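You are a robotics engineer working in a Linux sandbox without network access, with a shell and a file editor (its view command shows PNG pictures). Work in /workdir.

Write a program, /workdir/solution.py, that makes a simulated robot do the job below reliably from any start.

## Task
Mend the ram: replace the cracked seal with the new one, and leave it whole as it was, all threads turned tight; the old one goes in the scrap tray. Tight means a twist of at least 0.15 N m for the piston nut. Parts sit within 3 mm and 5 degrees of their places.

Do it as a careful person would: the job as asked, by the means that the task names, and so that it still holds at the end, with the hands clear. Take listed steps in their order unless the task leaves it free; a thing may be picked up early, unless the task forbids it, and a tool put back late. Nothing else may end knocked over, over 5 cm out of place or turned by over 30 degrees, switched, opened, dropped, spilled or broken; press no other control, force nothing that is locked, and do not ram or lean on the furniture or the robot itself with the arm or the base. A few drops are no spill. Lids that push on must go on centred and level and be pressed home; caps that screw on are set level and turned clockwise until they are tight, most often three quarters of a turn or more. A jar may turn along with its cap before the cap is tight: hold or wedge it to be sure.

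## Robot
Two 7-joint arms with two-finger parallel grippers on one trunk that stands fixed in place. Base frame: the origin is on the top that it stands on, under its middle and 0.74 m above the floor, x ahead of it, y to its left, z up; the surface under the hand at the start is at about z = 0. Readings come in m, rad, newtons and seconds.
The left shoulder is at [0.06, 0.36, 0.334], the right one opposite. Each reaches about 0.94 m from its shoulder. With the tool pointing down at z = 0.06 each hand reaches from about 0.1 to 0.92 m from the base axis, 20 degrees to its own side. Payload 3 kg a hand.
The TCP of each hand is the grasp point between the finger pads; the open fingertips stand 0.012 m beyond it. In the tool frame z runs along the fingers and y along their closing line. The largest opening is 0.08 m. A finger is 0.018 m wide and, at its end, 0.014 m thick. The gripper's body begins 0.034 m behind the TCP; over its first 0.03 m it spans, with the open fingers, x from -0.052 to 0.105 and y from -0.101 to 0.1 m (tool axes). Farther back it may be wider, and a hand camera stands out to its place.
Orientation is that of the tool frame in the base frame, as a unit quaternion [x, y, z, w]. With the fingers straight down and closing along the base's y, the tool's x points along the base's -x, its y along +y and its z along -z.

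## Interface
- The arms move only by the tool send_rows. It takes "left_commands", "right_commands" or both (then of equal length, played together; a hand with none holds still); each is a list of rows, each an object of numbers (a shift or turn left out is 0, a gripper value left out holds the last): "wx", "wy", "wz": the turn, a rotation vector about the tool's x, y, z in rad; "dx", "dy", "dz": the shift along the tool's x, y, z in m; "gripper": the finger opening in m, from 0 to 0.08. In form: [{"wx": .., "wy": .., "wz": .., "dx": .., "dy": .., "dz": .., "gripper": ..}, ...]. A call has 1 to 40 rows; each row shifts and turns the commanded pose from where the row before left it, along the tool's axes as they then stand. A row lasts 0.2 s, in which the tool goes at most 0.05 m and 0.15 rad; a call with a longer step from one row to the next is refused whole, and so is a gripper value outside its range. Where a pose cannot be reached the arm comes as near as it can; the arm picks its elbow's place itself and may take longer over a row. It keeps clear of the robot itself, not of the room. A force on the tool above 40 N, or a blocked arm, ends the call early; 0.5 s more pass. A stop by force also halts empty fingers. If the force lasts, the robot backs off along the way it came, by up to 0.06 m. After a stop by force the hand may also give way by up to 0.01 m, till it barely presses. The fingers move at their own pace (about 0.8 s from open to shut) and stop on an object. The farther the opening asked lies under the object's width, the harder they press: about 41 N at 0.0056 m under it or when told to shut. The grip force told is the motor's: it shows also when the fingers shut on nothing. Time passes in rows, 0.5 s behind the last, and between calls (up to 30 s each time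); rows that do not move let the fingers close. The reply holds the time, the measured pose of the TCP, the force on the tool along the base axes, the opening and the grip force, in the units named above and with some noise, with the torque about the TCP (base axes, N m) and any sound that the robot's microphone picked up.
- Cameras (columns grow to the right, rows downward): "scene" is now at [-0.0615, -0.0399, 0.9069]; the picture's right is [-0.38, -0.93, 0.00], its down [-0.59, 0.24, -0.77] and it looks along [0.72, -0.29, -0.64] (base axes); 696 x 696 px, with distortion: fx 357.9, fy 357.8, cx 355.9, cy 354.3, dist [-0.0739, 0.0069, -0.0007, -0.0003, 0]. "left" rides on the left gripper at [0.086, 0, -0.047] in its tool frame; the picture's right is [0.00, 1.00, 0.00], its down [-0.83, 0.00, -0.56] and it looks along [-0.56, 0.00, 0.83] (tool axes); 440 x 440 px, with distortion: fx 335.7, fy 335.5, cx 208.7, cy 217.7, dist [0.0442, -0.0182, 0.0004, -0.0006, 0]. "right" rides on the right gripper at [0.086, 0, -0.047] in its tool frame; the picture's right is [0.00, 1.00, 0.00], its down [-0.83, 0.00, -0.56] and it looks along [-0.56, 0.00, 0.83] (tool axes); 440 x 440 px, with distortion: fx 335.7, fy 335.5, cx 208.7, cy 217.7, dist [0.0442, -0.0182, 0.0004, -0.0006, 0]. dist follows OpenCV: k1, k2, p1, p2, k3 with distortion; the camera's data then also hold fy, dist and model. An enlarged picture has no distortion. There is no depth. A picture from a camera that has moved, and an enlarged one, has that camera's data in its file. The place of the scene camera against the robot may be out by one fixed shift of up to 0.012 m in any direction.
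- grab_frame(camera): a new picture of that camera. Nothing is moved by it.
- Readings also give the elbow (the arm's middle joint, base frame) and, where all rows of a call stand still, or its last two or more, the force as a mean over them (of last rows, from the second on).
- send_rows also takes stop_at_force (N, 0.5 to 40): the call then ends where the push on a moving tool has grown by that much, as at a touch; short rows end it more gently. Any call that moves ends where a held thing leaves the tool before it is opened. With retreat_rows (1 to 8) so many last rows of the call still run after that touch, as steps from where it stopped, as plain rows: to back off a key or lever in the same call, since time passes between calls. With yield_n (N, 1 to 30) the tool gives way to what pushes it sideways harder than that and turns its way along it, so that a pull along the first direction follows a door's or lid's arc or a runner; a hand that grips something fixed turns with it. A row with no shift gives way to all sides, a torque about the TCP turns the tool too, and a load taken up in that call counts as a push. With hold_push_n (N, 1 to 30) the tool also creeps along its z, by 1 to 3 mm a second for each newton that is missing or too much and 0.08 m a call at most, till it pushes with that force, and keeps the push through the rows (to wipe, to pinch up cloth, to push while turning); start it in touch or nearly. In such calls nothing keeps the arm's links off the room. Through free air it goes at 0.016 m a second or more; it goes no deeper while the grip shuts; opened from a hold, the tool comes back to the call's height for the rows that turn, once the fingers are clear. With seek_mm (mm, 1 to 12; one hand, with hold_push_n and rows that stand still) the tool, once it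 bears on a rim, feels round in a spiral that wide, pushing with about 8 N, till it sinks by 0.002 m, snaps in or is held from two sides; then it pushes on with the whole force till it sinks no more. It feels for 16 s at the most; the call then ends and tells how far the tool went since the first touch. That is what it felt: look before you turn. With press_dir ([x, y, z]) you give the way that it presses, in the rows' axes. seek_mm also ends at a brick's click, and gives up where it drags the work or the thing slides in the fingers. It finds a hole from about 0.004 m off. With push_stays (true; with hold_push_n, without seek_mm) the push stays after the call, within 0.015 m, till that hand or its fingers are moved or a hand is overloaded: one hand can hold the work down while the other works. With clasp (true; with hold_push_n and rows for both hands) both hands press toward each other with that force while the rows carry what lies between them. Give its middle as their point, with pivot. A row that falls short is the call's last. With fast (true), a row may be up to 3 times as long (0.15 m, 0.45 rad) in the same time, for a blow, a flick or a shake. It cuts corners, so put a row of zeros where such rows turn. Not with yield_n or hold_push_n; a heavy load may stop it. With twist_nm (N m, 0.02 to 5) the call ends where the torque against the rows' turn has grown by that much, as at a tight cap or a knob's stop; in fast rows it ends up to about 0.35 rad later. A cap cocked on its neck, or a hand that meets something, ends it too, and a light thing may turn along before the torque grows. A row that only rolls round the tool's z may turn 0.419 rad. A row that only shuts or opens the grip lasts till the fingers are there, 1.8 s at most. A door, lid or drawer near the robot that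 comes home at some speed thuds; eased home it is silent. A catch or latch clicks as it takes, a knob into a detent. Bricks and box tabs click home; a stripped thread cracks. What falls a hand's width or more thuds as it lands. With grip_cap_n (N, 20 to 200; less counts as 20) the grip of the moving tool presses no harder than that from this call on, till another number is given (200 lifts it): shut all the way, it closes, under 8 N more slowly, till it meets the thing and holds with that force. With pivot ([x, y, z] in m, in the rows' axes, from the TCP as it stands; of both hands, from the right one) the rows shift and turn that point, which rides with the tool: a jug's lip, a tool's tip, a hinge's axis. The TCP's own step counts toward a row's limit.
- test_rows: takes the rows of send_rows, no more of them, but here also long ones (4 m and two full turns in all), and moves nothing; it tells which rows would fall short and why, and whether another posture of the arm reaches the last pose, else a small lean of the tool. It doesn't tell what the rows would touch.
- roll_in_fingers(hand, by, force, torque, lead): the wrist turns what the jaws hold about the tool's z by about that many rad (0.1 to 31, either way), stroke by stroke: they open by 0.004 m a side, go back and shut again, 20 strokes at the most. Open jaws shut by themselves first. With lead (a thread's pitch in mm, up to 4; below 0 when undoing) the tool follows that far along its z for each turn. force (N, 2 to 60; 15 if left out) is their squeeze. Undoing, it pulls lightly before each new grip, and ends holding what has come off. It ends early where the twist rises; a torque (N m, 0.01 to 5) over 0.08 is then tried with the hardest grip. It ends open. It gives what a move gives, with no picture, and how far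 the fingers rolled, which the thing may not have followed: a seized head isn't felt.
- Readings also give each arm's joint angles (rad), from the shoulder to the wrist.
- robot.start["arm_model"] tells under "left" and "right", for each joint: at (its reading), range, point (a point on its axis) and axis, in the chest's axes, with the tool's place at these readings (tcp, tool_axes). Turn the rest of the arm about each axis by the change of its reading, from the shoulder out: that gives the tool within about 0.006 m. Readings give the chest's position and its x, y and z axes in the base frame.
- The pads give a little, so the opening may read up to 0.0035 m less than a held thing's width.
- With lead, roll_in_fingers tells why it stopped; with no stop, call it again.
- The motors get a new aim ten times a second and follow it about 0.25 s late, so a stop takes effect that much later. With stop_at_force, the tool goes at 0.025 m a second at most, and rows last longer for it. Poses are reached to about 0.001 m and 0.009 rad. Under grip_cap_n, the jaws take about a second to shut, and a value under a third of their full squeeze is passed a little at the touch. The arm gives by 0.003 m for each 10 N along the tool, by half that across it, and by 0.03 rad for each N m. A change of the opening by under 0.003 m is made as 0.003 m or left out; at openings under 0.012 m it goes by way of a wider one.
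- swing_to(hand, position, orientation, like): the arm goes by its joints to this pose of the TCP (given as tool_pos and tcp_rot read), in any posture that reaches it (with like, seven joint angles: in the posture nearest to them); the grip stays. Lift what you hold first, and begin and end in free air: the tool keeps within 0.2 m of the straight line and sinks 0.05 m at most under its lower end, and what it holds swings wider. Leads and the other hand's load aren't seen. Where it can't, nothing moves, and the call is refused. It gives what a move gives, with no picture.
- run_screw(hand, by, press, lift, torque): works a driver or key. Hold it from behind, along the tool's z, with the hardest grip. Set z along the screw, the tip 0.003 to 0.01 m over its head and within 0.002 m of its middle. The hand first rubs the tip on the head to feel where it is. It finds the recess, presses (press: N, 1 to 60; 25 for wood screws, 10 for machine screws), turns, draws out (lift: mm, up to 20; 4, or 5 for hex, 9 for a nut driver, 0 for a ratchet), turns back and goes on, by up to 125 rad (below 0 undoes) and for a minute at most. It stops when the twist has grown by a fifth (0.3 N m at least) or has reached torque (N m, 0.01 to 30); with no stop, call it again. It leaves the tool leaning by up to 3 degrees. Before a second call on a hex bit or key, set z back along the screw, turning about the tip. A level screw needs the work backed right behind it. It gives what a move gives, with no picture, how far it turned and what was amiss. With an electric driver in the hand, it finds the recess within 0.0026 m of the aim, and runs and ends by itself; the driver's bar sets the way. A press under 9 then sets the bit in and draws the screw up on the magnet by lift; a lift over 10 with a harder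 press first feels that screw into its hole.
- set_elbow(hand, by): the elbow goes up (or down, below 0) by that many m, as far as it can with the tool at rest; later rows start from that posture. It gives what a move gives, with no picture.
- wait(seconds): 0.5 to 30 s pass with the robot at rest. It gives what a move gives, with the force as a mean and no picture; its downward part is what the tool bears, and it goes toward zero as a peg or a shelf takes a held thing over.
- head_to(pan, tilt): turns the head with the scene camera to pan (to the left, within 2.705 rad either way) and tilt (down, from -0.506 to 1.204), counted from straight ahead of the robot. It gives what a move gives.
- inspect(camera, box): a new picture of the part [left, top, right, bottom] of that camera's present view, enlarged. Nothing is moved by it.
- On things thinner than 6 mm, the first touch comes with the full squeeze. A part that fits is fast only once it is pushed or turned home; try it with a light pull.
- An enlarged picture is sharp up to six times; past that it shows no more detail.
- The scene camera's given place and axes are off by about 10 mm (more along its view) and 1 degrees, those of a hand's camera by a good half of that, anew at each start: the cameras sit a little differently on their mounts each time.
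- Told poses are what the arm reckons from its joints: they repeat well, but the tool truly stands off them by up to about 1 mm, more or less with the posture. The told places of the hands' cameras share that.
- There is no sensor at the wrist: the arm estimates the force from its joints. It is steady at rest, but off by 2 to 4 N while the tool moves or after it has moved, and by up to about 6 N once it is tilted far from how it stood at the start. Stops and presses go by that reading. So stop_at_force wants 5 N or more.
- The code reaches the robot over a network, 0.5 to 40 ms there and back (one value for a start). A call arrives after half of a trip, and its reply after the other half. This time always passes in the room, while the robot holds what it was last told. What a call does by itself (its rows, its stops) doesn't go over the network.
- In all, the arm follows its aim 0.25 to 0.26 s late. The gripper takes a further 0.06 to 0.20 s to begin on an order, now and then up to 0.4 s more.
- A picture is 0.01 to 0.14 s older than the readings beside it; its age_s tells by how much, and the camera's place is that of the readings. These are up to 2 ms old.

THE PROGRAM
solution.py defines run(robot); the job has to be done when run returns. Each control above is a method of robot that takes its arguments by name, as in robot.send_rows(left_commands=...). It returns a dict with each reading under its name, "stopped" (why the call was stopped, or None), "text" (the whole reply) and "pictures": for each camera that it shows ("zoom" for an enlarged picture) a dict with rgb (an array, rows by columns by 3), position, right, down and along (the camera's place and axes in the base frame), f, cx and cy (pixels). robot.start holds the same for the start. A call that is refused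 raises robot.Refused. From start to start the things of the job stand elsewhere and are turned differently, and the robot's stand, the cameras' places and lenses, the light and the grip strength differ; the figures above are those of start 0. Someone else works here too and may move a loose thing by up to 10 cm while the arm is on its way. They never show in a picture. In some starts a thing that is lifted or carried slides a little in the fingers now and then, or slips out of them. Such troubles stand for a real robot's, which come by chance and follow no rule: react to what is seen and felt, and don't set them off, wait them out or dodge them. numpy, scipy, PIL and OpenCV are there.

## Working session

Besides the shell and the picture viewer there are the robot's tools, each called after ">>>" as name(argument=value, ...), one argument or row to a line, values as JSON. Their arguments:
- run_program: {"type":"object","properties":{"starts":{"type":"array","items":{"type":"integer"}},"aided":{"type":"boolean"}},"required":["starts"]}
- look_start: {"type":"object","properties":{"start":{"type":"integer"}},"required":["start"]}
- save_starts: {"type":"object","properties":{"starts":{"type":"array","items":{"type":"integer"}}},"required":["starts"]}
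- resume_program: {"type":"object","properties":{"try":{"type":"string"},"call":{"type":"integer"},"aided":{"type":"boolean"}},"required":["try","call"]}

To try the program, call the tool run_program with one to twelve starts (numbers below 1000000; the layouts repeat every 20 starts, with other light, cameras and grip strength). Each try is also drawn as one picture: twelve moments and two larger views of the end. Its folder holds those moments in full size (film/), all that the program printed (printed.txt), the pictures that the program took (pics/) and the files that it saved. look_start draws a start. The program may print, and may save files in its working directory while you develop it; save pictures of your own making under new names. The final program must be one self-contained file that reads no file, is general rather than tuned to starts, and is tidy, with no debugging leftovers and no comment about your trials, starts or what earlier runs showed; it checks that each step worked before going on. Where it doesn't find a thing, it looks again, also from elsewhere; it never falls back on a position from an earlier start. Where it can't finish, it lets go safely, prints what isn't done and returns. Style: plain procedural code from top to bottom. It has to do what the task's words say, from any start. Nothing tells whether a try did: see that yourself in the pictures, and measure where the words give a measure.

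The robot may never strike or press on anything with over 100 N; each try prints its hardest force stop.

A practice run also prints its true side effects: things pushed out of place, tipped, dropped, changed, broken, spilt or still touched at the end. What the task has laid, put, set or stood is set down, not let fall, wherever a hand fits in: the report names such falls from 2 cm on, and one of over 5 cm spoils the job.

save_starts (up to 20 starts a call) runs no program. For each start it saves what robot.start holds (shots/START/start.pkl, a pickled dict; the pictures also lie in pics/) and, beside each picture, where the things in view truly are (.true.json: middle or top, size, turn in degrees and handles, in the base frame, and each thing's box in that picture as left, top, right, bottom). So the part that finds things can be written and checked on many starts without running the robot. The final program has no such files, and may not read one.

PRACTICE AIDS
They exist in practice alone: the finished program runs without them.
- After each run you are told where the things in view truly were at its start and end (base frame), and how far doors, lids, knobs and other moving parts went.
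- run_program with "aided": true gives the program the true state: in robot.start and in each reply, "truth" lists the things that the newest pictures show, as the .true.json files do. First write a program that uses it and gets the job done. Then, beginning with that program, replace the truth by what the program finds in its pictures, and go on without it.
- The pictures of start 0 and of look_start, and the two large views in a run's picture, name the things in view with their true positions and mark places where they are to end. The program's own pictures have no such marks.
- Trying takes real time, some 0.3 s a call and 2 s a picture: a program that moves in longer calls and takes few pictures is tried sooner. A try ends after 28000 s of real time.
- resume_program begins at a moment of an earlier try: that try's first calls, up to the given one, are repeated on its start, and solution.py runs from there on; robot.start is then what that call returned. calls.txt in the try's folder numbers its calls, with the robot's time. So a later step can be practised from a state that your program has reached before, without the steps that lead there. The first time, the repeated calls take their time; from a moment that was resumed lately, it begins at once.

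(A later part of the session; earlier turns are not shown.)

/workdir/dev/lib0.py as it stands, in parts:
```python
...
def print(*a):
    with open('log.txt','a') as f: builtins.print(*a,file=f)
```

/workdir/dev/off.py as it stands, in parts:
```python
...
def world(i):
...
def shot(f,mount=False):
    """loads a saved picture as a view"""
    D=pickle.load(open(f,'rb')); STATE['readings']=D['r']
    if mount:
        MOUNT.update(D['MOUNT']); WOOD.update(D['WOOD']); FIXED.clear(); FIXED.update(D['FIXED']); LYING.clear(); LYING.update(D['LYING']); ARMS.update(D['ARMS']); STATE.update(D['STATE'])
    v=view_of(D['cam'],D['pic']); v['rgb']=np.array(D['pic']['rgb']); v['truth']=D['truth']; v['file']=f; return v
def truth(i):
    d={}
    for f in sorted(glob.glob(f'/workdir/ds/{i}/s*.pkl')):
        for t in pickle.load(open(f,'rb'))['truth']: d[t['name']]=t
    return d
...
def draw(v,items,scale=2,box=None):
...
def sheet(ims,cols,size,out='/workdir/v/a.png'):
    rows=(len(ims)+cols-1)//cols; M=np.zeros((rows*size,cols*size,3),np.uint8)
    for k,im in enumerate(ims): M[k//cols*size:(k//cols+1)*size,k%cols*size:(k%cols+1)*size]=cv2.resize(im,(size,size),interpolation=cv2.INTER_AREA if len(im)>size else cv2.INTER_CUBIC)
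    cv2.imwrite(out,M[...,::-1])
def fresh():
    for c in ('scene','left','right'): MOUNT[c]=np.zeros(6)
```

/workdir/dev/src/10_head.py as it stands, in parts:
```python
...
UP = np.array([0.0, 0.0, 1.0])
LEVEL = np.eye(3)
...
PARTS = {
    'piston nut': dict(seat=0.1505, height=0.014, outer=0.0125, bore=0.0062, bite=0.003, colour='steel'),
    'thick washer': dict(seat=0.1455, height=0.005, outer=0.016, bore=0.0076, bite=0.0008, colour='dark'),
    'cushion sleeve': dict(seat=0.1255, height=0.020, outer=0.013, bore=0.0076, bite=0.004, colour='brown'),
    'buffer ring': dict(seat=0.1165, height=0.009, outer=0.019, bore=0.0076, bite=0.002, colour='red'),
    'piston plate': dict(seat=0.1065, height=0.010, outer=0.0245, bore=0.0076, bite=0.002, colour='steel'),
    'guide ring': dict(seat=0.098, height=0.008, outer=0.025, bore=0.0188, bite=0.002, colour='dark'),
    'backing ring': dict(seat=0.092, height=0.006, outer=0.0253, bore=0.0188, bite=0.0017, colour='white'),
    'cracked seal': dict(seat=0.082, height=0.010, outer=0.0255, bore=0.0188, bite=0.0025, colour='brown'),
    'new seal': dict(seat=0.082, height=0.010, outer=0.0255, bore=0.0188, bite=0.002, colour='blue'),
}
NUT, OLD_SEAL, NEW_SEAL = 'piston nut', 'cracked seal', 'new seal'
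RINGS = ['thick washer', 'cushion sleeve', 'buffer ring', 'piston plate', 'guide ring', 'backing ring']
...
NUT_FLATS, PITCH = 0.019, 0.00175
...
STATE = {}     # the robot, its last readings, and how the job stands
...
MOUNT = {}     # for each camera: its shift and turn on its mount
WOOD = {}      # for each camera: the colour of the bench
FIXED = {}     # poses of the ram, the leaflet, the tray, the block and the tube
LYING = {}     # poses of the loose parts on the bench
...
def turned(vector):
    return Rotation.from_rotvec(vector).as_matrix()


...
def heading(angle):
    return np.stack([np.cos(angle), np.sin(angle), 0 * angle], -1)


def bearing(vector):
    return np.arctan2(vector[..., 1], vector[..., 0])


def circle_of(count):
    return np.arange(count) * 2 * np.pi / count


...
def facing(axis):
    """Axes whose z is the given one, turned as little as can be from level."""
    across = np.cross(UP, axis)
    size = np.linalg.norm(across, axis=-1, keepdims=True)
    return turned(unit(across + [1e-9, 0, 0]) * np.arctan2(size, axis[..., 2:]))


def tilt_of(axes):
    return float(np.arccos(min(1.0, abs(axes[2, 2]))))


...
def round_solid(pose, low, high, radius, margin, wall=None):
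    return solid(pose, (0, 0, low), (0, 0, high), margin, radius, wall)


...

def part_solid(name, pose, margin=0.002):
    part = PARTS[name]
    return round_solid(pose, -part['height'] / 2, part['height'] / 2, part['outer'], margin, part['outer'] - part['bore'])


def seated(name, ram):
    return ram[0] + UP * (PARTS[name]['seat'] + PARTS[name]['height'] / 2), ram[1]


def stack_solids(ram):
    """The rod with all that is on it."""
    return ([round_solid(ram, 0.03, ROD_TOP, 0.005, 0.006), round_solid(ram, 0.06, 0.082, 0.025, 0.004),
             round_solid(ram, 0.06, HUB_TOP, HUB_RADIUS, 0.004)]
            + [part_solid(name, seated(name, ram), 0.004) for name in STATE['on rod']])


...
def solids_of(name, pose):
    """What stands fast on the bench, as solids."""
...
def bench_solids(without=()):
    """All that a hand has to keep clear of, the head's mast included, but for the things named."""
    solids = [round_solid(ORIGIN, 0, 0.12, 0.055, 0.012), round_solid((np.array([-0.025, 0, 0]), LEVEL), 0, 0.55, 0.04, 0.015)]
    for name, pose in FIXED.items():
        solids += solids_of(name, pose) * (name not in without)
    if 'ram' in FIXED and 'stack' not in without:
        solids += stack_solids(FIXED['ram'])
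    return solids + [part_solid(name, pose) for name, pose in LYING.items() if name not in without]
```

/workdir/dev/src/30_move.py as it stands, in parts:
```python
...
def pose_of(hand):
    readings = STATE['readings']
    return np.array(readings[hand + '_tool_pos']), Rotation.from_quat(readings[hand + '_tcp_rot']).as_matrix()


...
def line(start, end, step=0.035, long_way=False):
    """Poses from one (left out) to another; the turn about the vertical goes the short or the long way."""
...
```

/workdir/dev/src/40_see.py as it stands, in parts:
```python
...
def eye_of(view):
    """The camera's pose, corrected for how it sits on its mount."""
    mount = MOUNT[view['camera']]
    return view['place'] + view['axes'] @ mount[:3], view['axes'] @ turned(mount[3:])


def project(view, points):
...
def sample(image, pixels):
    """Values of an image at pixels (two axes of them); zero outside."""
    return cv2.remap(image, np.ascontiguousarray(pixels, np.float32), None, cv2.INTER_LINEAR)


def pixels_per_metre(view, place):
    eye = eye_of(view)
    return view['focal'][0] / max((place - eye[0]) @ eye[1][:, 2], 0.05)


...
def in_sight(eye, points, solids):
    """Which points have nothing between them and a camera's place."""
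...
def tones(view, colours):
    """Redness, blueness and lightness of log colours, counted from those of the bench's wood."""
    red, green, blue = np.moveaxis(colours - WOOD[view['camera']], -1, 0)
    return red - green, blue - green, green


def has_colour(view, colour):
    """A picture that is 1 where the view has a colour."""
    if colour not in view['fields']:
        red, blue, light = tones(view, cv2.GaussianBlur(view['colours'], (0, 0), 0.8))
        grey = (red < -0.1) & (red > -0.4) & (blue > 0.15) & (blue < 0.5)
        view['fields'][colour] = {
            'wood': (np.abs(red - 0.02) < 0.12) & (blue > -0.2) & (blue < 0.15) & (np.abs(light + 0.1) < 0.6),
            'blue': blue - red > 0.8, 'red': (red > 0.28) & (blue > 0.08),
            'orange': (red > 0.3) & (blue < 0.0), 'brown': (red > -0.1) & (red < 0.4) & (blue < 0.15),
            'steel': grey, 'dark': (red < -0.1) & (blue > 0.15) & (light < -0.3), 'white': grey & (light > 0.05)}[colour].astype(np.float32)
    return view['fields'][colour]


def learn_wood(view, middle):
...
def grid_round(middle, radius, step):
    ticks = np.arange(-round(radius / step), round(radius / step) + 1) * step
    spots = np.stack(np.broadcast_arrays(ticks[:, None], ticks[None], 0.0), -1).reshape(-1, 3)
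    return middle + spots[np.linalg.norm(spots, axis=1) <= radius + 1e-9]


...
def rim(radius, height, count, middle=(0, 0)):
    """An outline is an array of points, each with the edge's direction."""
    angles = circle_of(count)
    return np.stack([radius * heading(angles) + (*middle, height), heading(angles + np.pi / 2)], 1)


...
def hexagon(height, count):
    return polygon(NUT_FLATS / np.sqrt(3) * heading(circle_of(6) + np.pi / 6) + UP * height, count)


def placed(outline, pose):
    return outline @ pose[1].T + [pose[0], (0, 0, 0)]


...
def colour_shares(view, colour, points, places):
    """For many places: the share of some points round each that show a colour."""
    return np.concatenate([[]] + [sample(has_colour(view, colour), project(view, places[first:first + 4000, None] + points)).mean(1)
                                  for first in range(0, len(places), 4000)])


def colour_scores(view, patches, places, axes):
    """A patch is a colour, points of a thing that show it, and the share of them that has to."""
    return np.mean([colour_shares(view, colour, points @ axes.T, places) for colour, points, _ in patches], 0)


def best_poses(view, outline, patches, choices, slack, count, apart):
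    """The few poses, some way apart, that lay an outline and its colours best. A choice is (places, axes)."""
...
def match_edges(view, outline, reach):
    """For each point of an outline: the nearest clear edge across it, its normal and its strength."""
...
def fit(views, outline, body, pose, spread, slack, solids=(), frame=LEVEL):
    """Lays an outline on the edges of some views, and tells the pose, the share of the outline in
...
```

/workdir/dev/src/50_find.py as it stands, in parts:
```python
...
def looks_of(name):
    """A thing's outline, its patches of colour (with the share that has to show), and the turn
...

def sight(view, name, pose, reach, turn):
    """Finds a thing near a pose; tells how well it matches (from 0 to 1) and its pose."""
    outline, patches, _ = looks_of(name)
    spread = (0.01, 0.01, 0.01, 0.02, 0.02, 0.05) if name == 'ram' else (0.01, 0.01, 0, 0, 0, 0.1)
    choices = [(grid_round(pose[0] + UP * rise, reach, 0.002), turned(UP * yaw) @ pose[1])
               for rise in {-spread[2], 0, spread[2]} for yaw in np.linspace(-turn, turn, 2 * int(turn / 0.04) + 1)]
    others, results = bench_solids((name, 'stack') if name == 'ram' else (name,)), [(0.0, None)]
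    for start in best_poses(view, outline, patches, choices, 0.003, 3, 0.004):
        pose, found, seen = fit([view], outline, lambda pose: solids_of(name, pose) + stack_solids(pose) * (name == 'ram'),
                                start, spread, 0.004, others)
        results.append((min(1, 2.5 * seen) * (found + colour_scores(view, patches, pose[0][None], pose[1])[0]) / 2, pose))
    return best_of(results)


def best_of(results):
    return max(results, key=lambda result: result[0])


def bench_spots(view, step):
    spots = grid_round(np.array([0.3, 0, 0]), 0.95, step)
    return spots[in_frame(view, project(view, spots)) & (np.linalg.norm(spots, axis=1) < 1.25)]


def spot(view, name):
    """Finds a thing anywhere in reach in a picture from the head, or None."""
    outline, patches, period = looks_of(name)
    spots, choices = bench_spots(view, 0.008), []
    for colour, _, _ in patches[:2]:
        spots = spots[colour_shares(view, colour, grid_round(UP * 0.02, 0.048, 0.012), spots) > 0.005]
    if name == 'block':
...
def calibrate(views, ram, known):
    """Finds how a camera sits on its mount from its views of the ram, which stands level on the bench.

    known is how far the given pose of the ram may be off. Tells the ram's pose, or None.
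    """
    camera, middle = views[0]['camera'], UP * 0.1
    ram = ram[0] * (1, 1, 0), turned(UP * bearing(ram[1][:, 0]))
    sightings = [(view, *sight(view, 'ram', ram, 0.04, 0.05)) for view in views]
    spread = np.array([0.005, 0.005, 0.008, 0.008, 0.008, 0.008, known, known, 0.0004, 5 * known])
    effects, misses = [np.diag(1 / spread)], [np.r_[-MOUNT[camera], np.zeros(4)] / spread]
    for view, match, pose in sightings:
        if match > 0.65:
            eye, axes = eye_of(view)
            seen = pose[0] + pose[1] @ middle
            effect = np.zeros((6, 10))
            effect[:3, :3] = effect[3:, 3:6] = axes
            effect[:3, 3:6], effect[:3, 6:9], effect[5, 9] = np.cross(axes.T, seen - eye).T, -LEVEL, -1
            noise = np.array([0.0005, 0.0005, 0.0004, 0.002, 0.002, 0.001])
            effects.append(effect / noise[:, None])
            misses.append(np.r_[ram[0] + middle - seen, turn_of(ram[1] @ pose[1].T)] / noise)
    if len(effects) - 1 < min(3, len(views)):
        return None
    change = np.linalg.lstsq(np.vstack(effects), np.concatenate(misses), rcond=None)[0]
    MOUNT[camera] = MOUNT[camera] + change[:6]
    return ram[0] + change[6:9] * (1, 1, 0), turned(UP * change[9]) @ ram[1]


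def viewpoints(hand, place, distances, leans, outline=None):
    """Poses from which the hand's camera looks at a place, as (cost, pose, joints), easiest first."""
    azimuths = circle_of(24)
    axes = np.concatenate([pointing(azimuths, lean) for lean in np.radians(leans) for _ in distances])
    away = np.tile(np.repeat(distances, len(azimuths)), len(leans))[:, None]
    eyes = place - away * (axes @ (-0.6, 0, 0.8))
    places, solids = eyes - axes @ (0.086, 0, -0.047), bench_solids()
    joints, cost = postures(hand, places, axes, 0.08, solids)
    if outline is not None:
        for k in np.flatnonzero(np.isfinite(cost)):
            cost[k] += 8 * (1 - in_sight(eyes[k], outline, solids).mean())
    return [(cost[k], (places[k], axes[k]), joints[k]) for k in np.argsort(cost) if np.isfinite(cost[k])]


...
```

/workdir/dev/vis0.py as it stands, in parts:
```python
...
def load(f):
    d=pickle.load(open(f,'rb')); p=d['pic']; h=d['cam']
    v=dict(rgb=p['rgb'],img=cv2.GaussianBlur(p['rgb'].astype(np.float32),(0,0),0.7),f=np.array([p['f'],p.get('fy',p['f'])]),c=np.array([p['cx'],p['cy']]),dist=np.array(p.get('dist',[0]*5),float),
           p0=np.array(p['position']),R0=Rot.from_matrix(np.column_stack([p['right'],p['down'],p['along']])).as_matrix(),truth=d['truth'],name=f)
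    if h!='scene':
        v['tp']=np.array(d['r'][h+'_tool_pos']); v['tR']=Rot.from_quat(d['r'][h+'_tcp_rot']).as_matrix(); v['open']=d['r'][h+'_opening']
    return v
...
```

View /workdir/v/a.png

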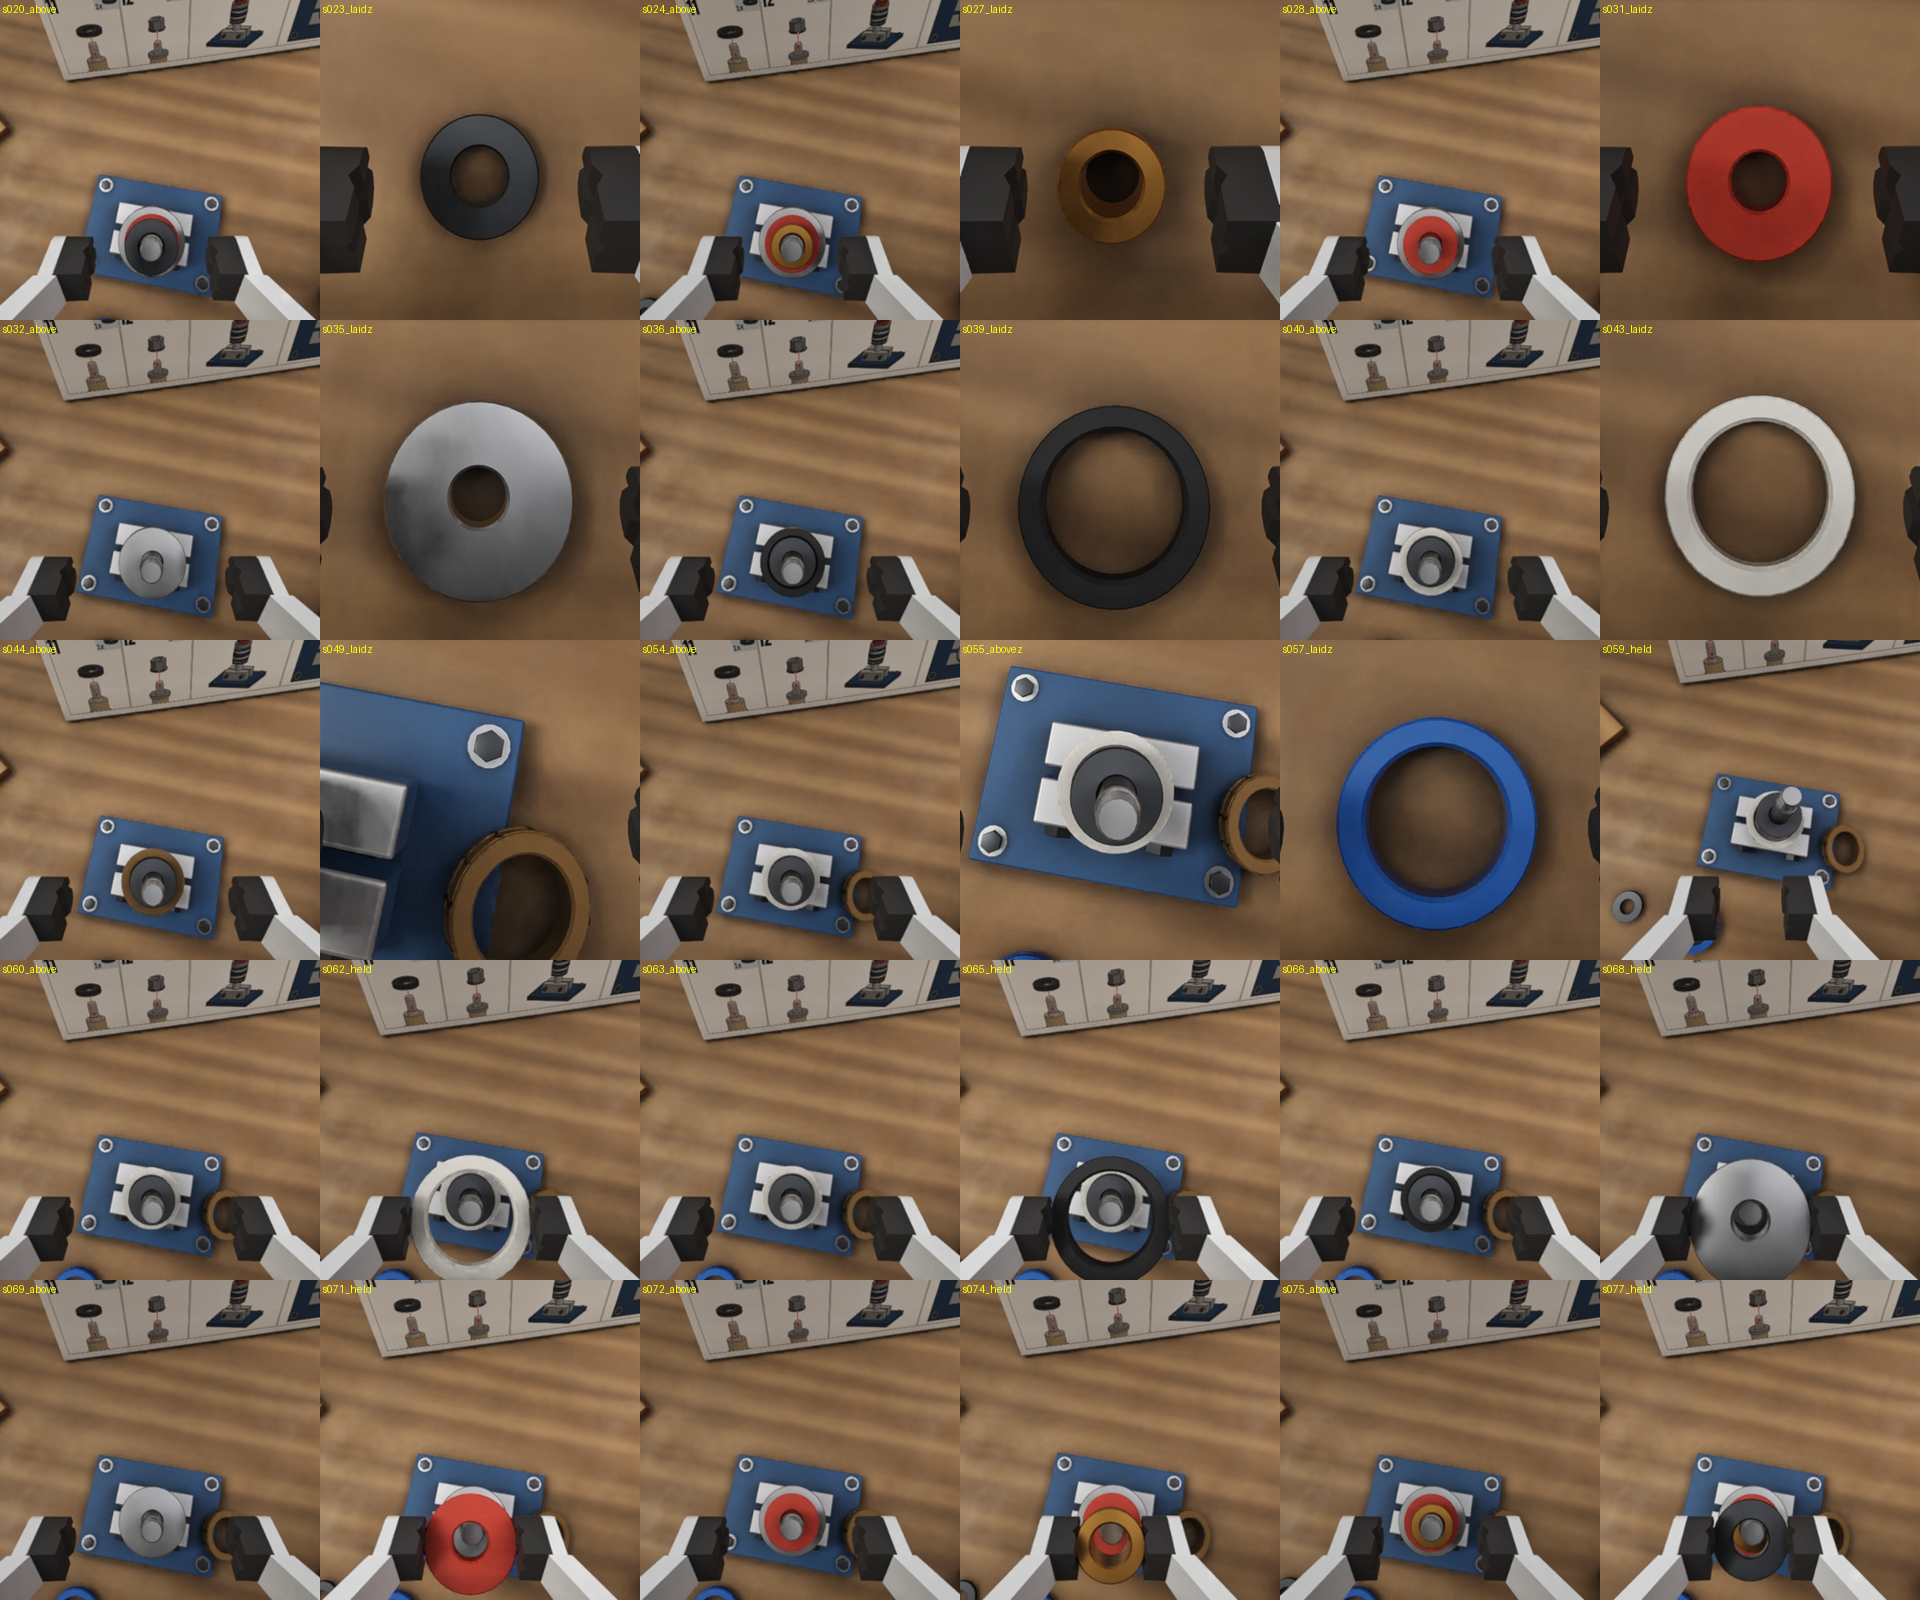

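```bash
cd /workdir && cat > dev/t10.py <<'EOF'
exec(open('/workdir/dev/off.py').read())
world(0); ram=FIXED['ram']; LYING.clear(); fresh()
D=pickle.load(open('runs/010_start0/s001_cal.pkl','rb')); print(D.keys())
V=[shot(f) for f in sorted(glob.glob('runs/010_start0/s*_cal.pkl'))]; learn_wood(V[0],ram[0])
ram=calibrate(V,ram,0.03); print(ram[0],MOUNT['right']*1000)
ims=[]
for k,n in ((19,NUT),(23,RINGS[0]),(27,RINGS[1]),(31,RINGS[2]),(35,RINGS[3]),(39,RINGS[4]),(43,RINGS[5]),(57,NEW_SEAL)):
    v=shot(glob.glob(f'runs/010_start0/s{k:03d}*')[0]); P=PARTS[n]; h=P['height']
    c=np.array([t for t in v['truth'] if t['name']==n and t['centre'][2]<0.03][0]['centre']); c[2]=h/2
    O=np.concatenate([rim(P['outer'],h/2 if n!=NUT else -0.004,48),rim(P['bore'],h/2,32)])
    p,f,s=fit([v],O,lambda p:[part_solid(n,p)],(c,LEVEL),(0.003,0.003,0,0,0,0),0.002)
    out=[]
    for r,z in ((P['outer'],h/2),(P['bore'],h/2),(P['bore'],-h/2)):
        e=placed(rim(r,z,48),p); seen=in_sight(eye_of(v)[0],e[:,0],[part_solid(n,p)]); tg,nr,st=match_edges(v,e[seen],8)
        d=((tg-project(v,e[seen,0]))*nr).sum(1)/pixels_per_metre(v,p[0])*1000; out.append(np.percentile(r*1000-d*np.sign((nr*(project(v,p[0]+UP*z)-tg)).sum(1)),(10,50,90)).round(2))
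    col=np.array(tones(v,sample(v['colours'],project(v,placed(rim((P['outer']+P['bore'])/2,h/2,24),p)[:,0])[None])[0]))
    print(n,(p[0]-c)*1000,round(f,2),*out,np.percentile(col,(10,90),axis=1).T.ravel().round(2))
    ims.append(draw(v,[placed(O,p),placed(rim(P['bore'],-h/2,32),p)],2,(p[0],P['outer']*1.25)))
sheet(ims,4,480)
EOF
python dev/t10.py
```

```text
dict_keys(['pic', 'r', 'truth', 'cam'])
[ 0.549 -0.059  0.   ] [ 0.753  1.057 -4.575 -7.83  -0.352  1.915]
piston nut [-0.562 -0.574  0.   ] 0.88 [12.01 12.53 13.36] [6.19 6.28 6.36] [6.65 6.75 6.87] [-0.26 -0.24  0.34  0.37 -0.03  0.29]
thick washer [-0.418  0.404  0.   ] 0.98 [15.48 16.03 16.11] [7.5  7.91 8.17] [7.57 7.91 8.27] [-0.29 -0.27  0.36  0.38 -0.94 -0.21]
cushion sleeve [-0.49   0.334  0.   ] 0.91 [12.31 12.82 13.01] [7.23 7.66 7.93] [7.23 7.63 7.78] [ 0.08  0.11 -0.35 -0.27 -0.68  0.03]
buffer ring [-0.194  0.366  0.   ] 0.99 [18.74 18.89 19.07] [7.32 7.62 7.85] [7.42 7.91 8.4 ] [ 0.73  0.81  0.13  0.15 -0.72 -0.46]
piston plate [-0.323  0.567  0.   ] 0.75 [23.93 24.27 24.57] [7.4  7.6  7.95] [7.39 7.68 7.89] [-0.26 -0.25  0.33  0.36 -0.23  0.5 ]
guide ring [-0.392  0.726  0.   ] 0.66 [24.95 24.99 25.05] [18.21 18.32 19.49] [18.58 18.79 19.4 ] [-0.25 -0.24  0.34  0.36 -0.89 -0.57]
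backing ring [-0.633  0.746  0.   ] 0.61 [25.39 25.46 25.52] [18.14 18.29 18.36] [18.39 18.69 18.87] [-0.25 -0.24  0.3   0.31  0.56  0.72]
new seal [-0.366  0.632  0.   ] 0.71 [25.44 25.79 26.12] [18.4  18.86 19.2 ] [18.56 19.07 19.44] [-0.94 -0.75  0.82  0.94 -0.29  0.07]
```

View /workdir/v/a.png

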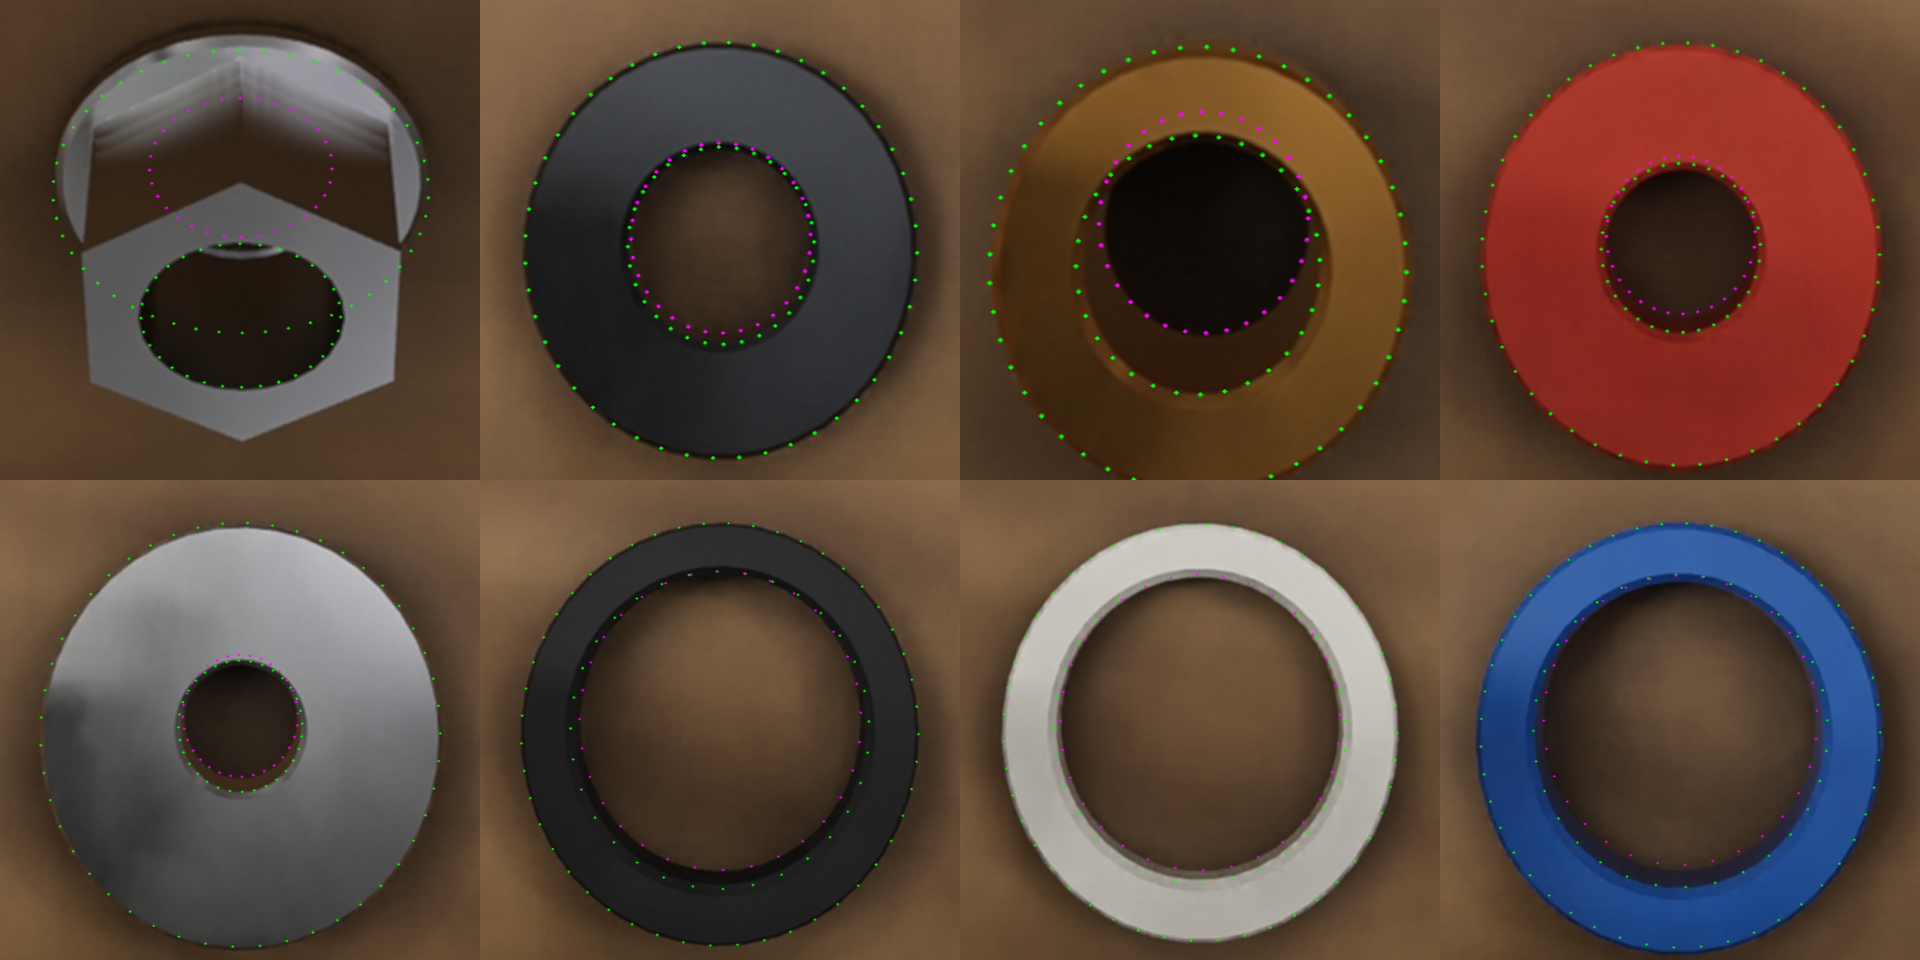

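```bash
cd /workdir && python - <<'EOF'
s=open('dev/src/10_head.py').read()
s=s.replace("bore=0.0188","bore=0.0186").replace("bore=0.0076","bore=0.0075").replace("bore=0.0062","bore=0.0063")
s=s.replace("bite=0.0008, colour='dark'","bite=0.0008, colour='steel'").replace("outer=0.0253","outer=0.0255").replace("'new seal': dict(seat=0.082, height=0.010, outer=0.0255","'new seal': dict(seat=0.082, height=0.010, outer=0.0257")
s=s.replace('''def part_solid(name, pose, margin=0.002):
    part = PARTS[name]
    return round_solid(pose, -part['height'] / 2, part['height'] / 2, part['outer'], margin, part['outer'] - part['bore'])
''','''def part_solids(name, pose, margin=0.002):
    """A part's pose is that of its middle."""
    top, outer, bore = PARTS[name]['height'] / 2, PARTS[name]['outer'], PARTS[name]['bore']
    steps = [(top, NUT_FLATS / 2), (0.002 - top, outer)] if name == NUT else [(top, outer)]
    return [round_solid(pose, -top, height, radius, margin, radius - bore) for height, radius in steps]
''')
s=s.replace("+ [part_solid(name, seated(name, ram), 0.004) for name in STATE['on rod']])","+ [thing for name in STATE['on rod'] for thing in part_solids(name, seated(name, ram), 0.004)])")
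s=s.replace("return solids + [part_solid(name, pose) for name, pose in LYING.items() if name not in without]","return solids + [thing for name, pose in LYING.items() if name not in without for thing in part_solids(name, pose)]")
open('dev/src/10_head.py','w').write(s)

s=open('dev/src/40_see.py').read()
s=s.replace("'brown': (red > -0.1) & (red < 0.4) & (blue < 0.15)","'brown': (red > -0.1) & (red < 0.3) & (blue < -0.08)")
s=s.replace("(light < -0.3), 'white': grey & (light > 0.05)","(light < -0.25), 'white': grey & (light > -0.15)")
s+='''

def best_of(results):
    return max(results, key=lambda result: result[0])


def match(views, looks, body, choices, slack, spread, solids, frame=LEVEL):
    """Finds a thing among some choices of pose; tells how well it matches (from 0 to 1) and its pose."""
    outline, patches = looks[:2]
    results = [(0.0, None)]
    for start in best_poses(views[0], outline, patches, choices, slack, 4, 1.5 * slack):
        pose, found, seen = fit(views, outline, body, start, spread, 1.3 * slack, solids, frame)
        results.append((min(1, 3 * seen) * (found + colour_scores(views[0], patches, pose[0][None], pose[1])[0]) / 2, pose))
    return best_of(results)
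'''
open('dev/src/40_see.py','w').write(s)

s=open('dev/src/50_find.py').read()
i=s.index('def sight('); j=s.index('def bench_spots(')
s=s[:i]+'''def sight(view, name, pose, reach, turn):
    """Finds a thing near a pose; tells how well it matches and its pose."""
    ram = name == 'ram'
    choices = [(grid_round(pose[0] + UP * rise, reach, 0.002), turned(UP * yaw) @ pose[1])
               for rise in ((-0.01, 0, 0.01) if ram else (0,)) for yaw in np.linspace(-turn, turn, 2 * int(turn / 0.04) + 1)]
    return match([view], looks_of(name), lambda pose: solids_of(name, pose) + stack_solids(pose) * ram, choices, 0.003,
                 (0.01, 0.01, 0.01 * ram, 0.02 * ram, 0.02 * ram, 0.1), bench_solids((name, 'stack') if ram else (name,)))


'''+s[j:]
s=s.replace("for view, match, pose in sightings:\n        if match > 0.65:","for view, quality, pose in sightings:\n        if quality > 0.65:")
i=s.index('def viewpoints(')
s=s[:i]+'''
# ---------------------------------------------------------------- finding the parts

def part_looks(name):
    part = PARTS[name]
    top, outer, bore = part['height'] / 2, part['outer'], part['bore']
    if name == NUT:
        return np.concatenate([hexagon(top, 5), rim(bore, top, 16), rim(outer, 0.0015 - top, 24)]), [('steel', rim(0.008, top, 12)[:, 0], 0.3)]
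    edges = [rim(radius, height, count) for radius, count in ((outer, 40), (bore, 24)) for height in (top - 0.0005, 0.0005 - top)]
    return np.concatenate(edges), [(part['colour'], rim((outer + bore) / 2, top, 16)[:, 0], 0.3)]


def match_part(views, name, choices, slack, spread, solids, frame=LEVEL):
    if name == NUT:
        choices = [(places, axes @ turned(UP * yaw)) for places, axes in choices for yaw in circle_of(36)[:6]]
    return match(views, part_looks(name), lambda pose: part_solids(name, pose), choices, slack, (*spread, 0.2 * (name == NUT)), solids, frame)


def depth_of(name, axes):
    """How far a part reaches below its middle."""
    return PARTS[name]['outer'] * np.sin(tilt_of(axes)) + PARTS[name]['height'] / 2 * abs(axes[2, 2])


def leanings(tilts, count):
    return [facing(heading(azimuth) * np.sin(tilt) + UP * np.cos(tilt)) for tilt in np.radians(tilts) for azimuth in circle_of(count)]


def find_lying(views, name, middle, reach):
    """Finds a part round a place: flat on the bench or on something low, or leaning."""
    step = max(0.0015, 1.2 / pixels_per_metre(views[0], middle), reach / 70)
    half, solids = PARTS[name]['height'] / 2, bench_solids((name,))
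    spots = grid_round(middle * (1, 1, 0), reach, step)
    spots = spots[colour_shares(views[0], PARTS[name]['colour'], grid_round(UP * 2 * half, PARTS[name]['outer'], 0.005), spots) > 0.05]
    choices = [(spots + UP * (floor + half), LEVEL) for floor in (0, 0.005, 0.011)]
    choices += [(spots + UP * depth_of(name, axes), axes) for axes in leanings((12, 23, 35, 60, 90), 12)]
    quality, pose = match_part(views, name, choices, 1.5 * step, (0.005, 0.005, 0.004, 0.2, 0.2), solids)
    if pose is not None and tilt_of(pose[1]) < 0.2 and pose[0][2] < half + 0.004:
        flat = match_part(views, name, [(grid_round(pose[0] * (1, 1, 0) + UP * half, 0.003, 0.001), LEVEL)], 0.0015, (0.003, 0.003, 0, 0, 0), solids)
        if flat[0] > quality - 0.08:
            return flat
    return quality, pose


def find_held(view, name, expected):
    """Finds a part between the fingers; it can only have slid along them or turned about their closing line."""
    frame = pose_of(view['camera'])[1]
    slides = grid_round(np.zeros(3), 0.009, 0.001)[:, (0, 2, 1)] @ frame.T
    choices = [(expected[0] + slides, turned(frame[:, 1] * angle) @ expected[1]) for angle in np.arange(-4, 5) * 0.12]
    return match_part([view], name, choices, 0.001, (0.002, 0.001, 0.002, 0.005, 0.06), (), frame)


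'''+s[i:]
open('dev/src/50_find.py','w').write(s)
EOF
cat > dev/t11.py <<'EOF'
exec(open('/workdir/dev/off.py').read())
ims=[]
for i in range(20):
    world(i); LYING.clear(); M,F,W,P=pickle.load(open(f'dev/cal{i}.pkl','rb')); MOUNT.update(M); FIXED.update(F); WOOD.update(W); T=truth(i)['new seal']; c=np.array(T['centre'])
    fs=sorted(glob.glob(f'ds/{i}/s*.pkl')); Z=shot(fs[1]); A=shot(fs[11]); B=shot(fs[12]); out=[]
    for vs,mid,reach in (([Z],F['ram'][0],0.4),([A],c,0.02),([B],c,0.02),([A,B],c,0.02)):
        t=time.time(); q,p=find_lying(vs,NEW_SEAL,mid,reach)
        out.append('none' if p is None else f'{q:.2f} {np.round((p[0]-c)*1000,1)} {np.degrees(tilt_of(p[1])):.0f}@{np.degrees(bearing(p[1][:,2])):.0f} {time.time()-t:.0f}s')
    print(i,T['tilt'],' | '.join(out)); ims.append(draw(A,[placed(part_looks(NEW_SEAL)[0],p)],4,(p[0],0.05)))
    pickle.dump(p,open(f'dev/seal{i}.pkl','wb'))
sheet(ims,5,380)
EOF
python dev/t11.py
```

```text
0 0 0.97 [0.1 0.1 0. ] 0@0 1s | 0.96 [-1.3 -0.1  4. ] 16@-171 0s | 0.97 [-1.6 -0.3  0. ] 0@0 0s | 0.93 [-1.4 -0.1  0. ] 0@0 0s
1 19 0.96 [-1.4  0.6  1.5] 20@8 1s | 0.92 [-0.6  0.2 -1.3] 13@107 0s | 0.94 [-0.6  0.7 -1. ] 20@14 0s | 0.92 [-0.7  0.5 -0.6] 20@14 0s
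2 0 0.97 [ 0.2 -0.2  0. ] 0@0 1s | 0.94 [-0.3 -0.2  0. ] 0@0 0s | 0.90 [-1.1 -1.   0. ] 0@0 0s | 0.90 [-0.5 -0.4  0. ] 0@0 0s
3 18 0.96 [ 3.  -0.7 -3.1] 17@40 1s | 0.97 [1.2 0.3 2.5] 6@-16 0s | 0.95 [ 0.6 -0.1 -0.3] 18@42 0s | 0.93 [ 0.6  0.  -0.5] 18@42 0s
4 27 0.96 [1.9 3.1 0.5] 6@117 1s | 0.92 [0.9 0.7 0.6] 28@162 0s | 0.95 [1.1 0.7 0.9] 1@-122 0s | 0.90 [1.  0.6 1.1] 27@163 0s
5 0 0.98 [ 1.3 -0.1  0. ] 0@0 1s | 0.94 [0.8 0.4 0. ] 0@0 0s | 0.94 [ 1.6 -0.   0. ] 0@0 0s | 0.93 [1.4 0.1 0. ] 0@0 0s
6 25 0.92 [-148.2  -28.9   10.4] 59@-0 1s | 0.85 [1.9 0.8 1.3] 4@-53 1s | 0.95 [ 2.3  0.2 -0.6] 23@70 1s | 0.90 [1.9 0.8 0.2] 22@65 1s
7 28 0.95 [-2.  -0.2  2.6] 30@-117 1s | 0.86 [-1.7 -0.1 -0.4] 23@24 0s | 0.85 [-1.1  0.1 -4.5] 3@90 0s | 0.83 [-1.4  0.3 -3.6] 5@17 0s
8 0 0.98 [ 1.1 -0.3  0. ] 0@0 1s | 0.97 [0.2 0.6 0. ] 0@0 0s | 0.86 [ 1.5 -0.2  0. ] 0@0 0s | 0.87 [0.7 0.3 0. ] 0@0 0s
9 0 0.97 [-148.1   78.5   19.3] 70@1 1s | 0.90 [ 0.8 -1.4  0. ] 0@0 1s | 0.96 [ 2.  -1.6  0. ] 0@0 0s | 0.90 [ 1.8 -1.6  0. ] 0@0 1s
10 21 0.99 [ 1.4 -0.5 -3. ] 18@-170 1s | 0.90 [ 0.3 -1.3 -2.4] 13@68 0s | 0.92 [ 0.6 -0.6  0. ] 21@147 0s | 0.84 [ 0.9 -0.9 -0.7] 16@147 0s
11 25 0.08 [ 1.4  1.2 -0.6] 23@-120 1s | 0.93 [ 0.7 -0.5 -0.1] 25@116 0s | 0.92 [ 1.5 -0.8 -1.4] 7@-145 0s | 0.96 [ 1.1 -0.6  1.5] 26@117 0s
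12 0 0.97 [-7.   1.3 11. ] 1@-3 1s | 0.97 [ 0.2 -0.5  4.2] 11@-137 0s | 0.98 [-0.2 -0.3  0. ] 0@0 0s | 0.93 [-0.1 -0.3  0. ] 0@0 0s
13 23 0.99 [ 0.8 -1.2  1.6] 31@178 1s | 0.93 [-0.1 -0.2 -4.7] 9@-98 1s | 0.93 [-1.  -0.6  3.4] 34@119 1s | 0.90 [-0.  -1.1  0.4] 20@178 1s
14 23 0.99 [ 1.6  0.3 -3.1] 12@162 1s | 0.92 [ 0.5 -0.2 -2.7] 21@144 0s | 0.91 [ 1.  -0.4  2.2] 1@-152 0s | 0.90 [ 1.3 -0.2  0.6] 22@144 0s
15 0 1.00 [ 0.9 -0.5  0. ] 0@0 1s | 0.90 [-0.5 -0.4  3. ] 17@-148 0s | 0.95 [-0.9 -0.4  0. ] 0@0 0s | 0.91 [-0.4 -0.   0. ] 0@0 1s
16 18 0.96 [0.8 1.1 1.1] 19@-177 1s | 0.89 [ 0.6  1.1 -3. ] 13@-30 0s | 0.95 [ 1.4  1.1 -0.4] 9@175 0s | 0.88 [ 1.1  1.2 -1.2] 2@-66 0s
17 19 0.97 [-1.8 -1.1  1.8] 18@-22 1s | 0.89 [-0.9 -0.3 -1.2] 12@125 0s | 0.99 [-0.3 -0.   2. ] 17@-49 0s | 0.89 [-0.9  0.1 -1.5] 8@-16 0s
18 17 0.99 [ 1.5  1.1 -1.7] 17@31 1s | 0.98 [0.1 1.5 0. ] 17@31 0s | 0.93 [-0.9  0.9  0.5] 18@29 0s | 0.95 [-0.3  0.7  1.6] 18@32 0s
19 0 0.98 [0. 0. 0.] 0@0 1s | 0.94 [-0.9 -0.3  2.2] 16@-138 0s | 0.94 [-1.5 -1.4  0. ] 0@0 0s | 0.85 [-1.2 -0.6  0. ] 0@0 0s
```

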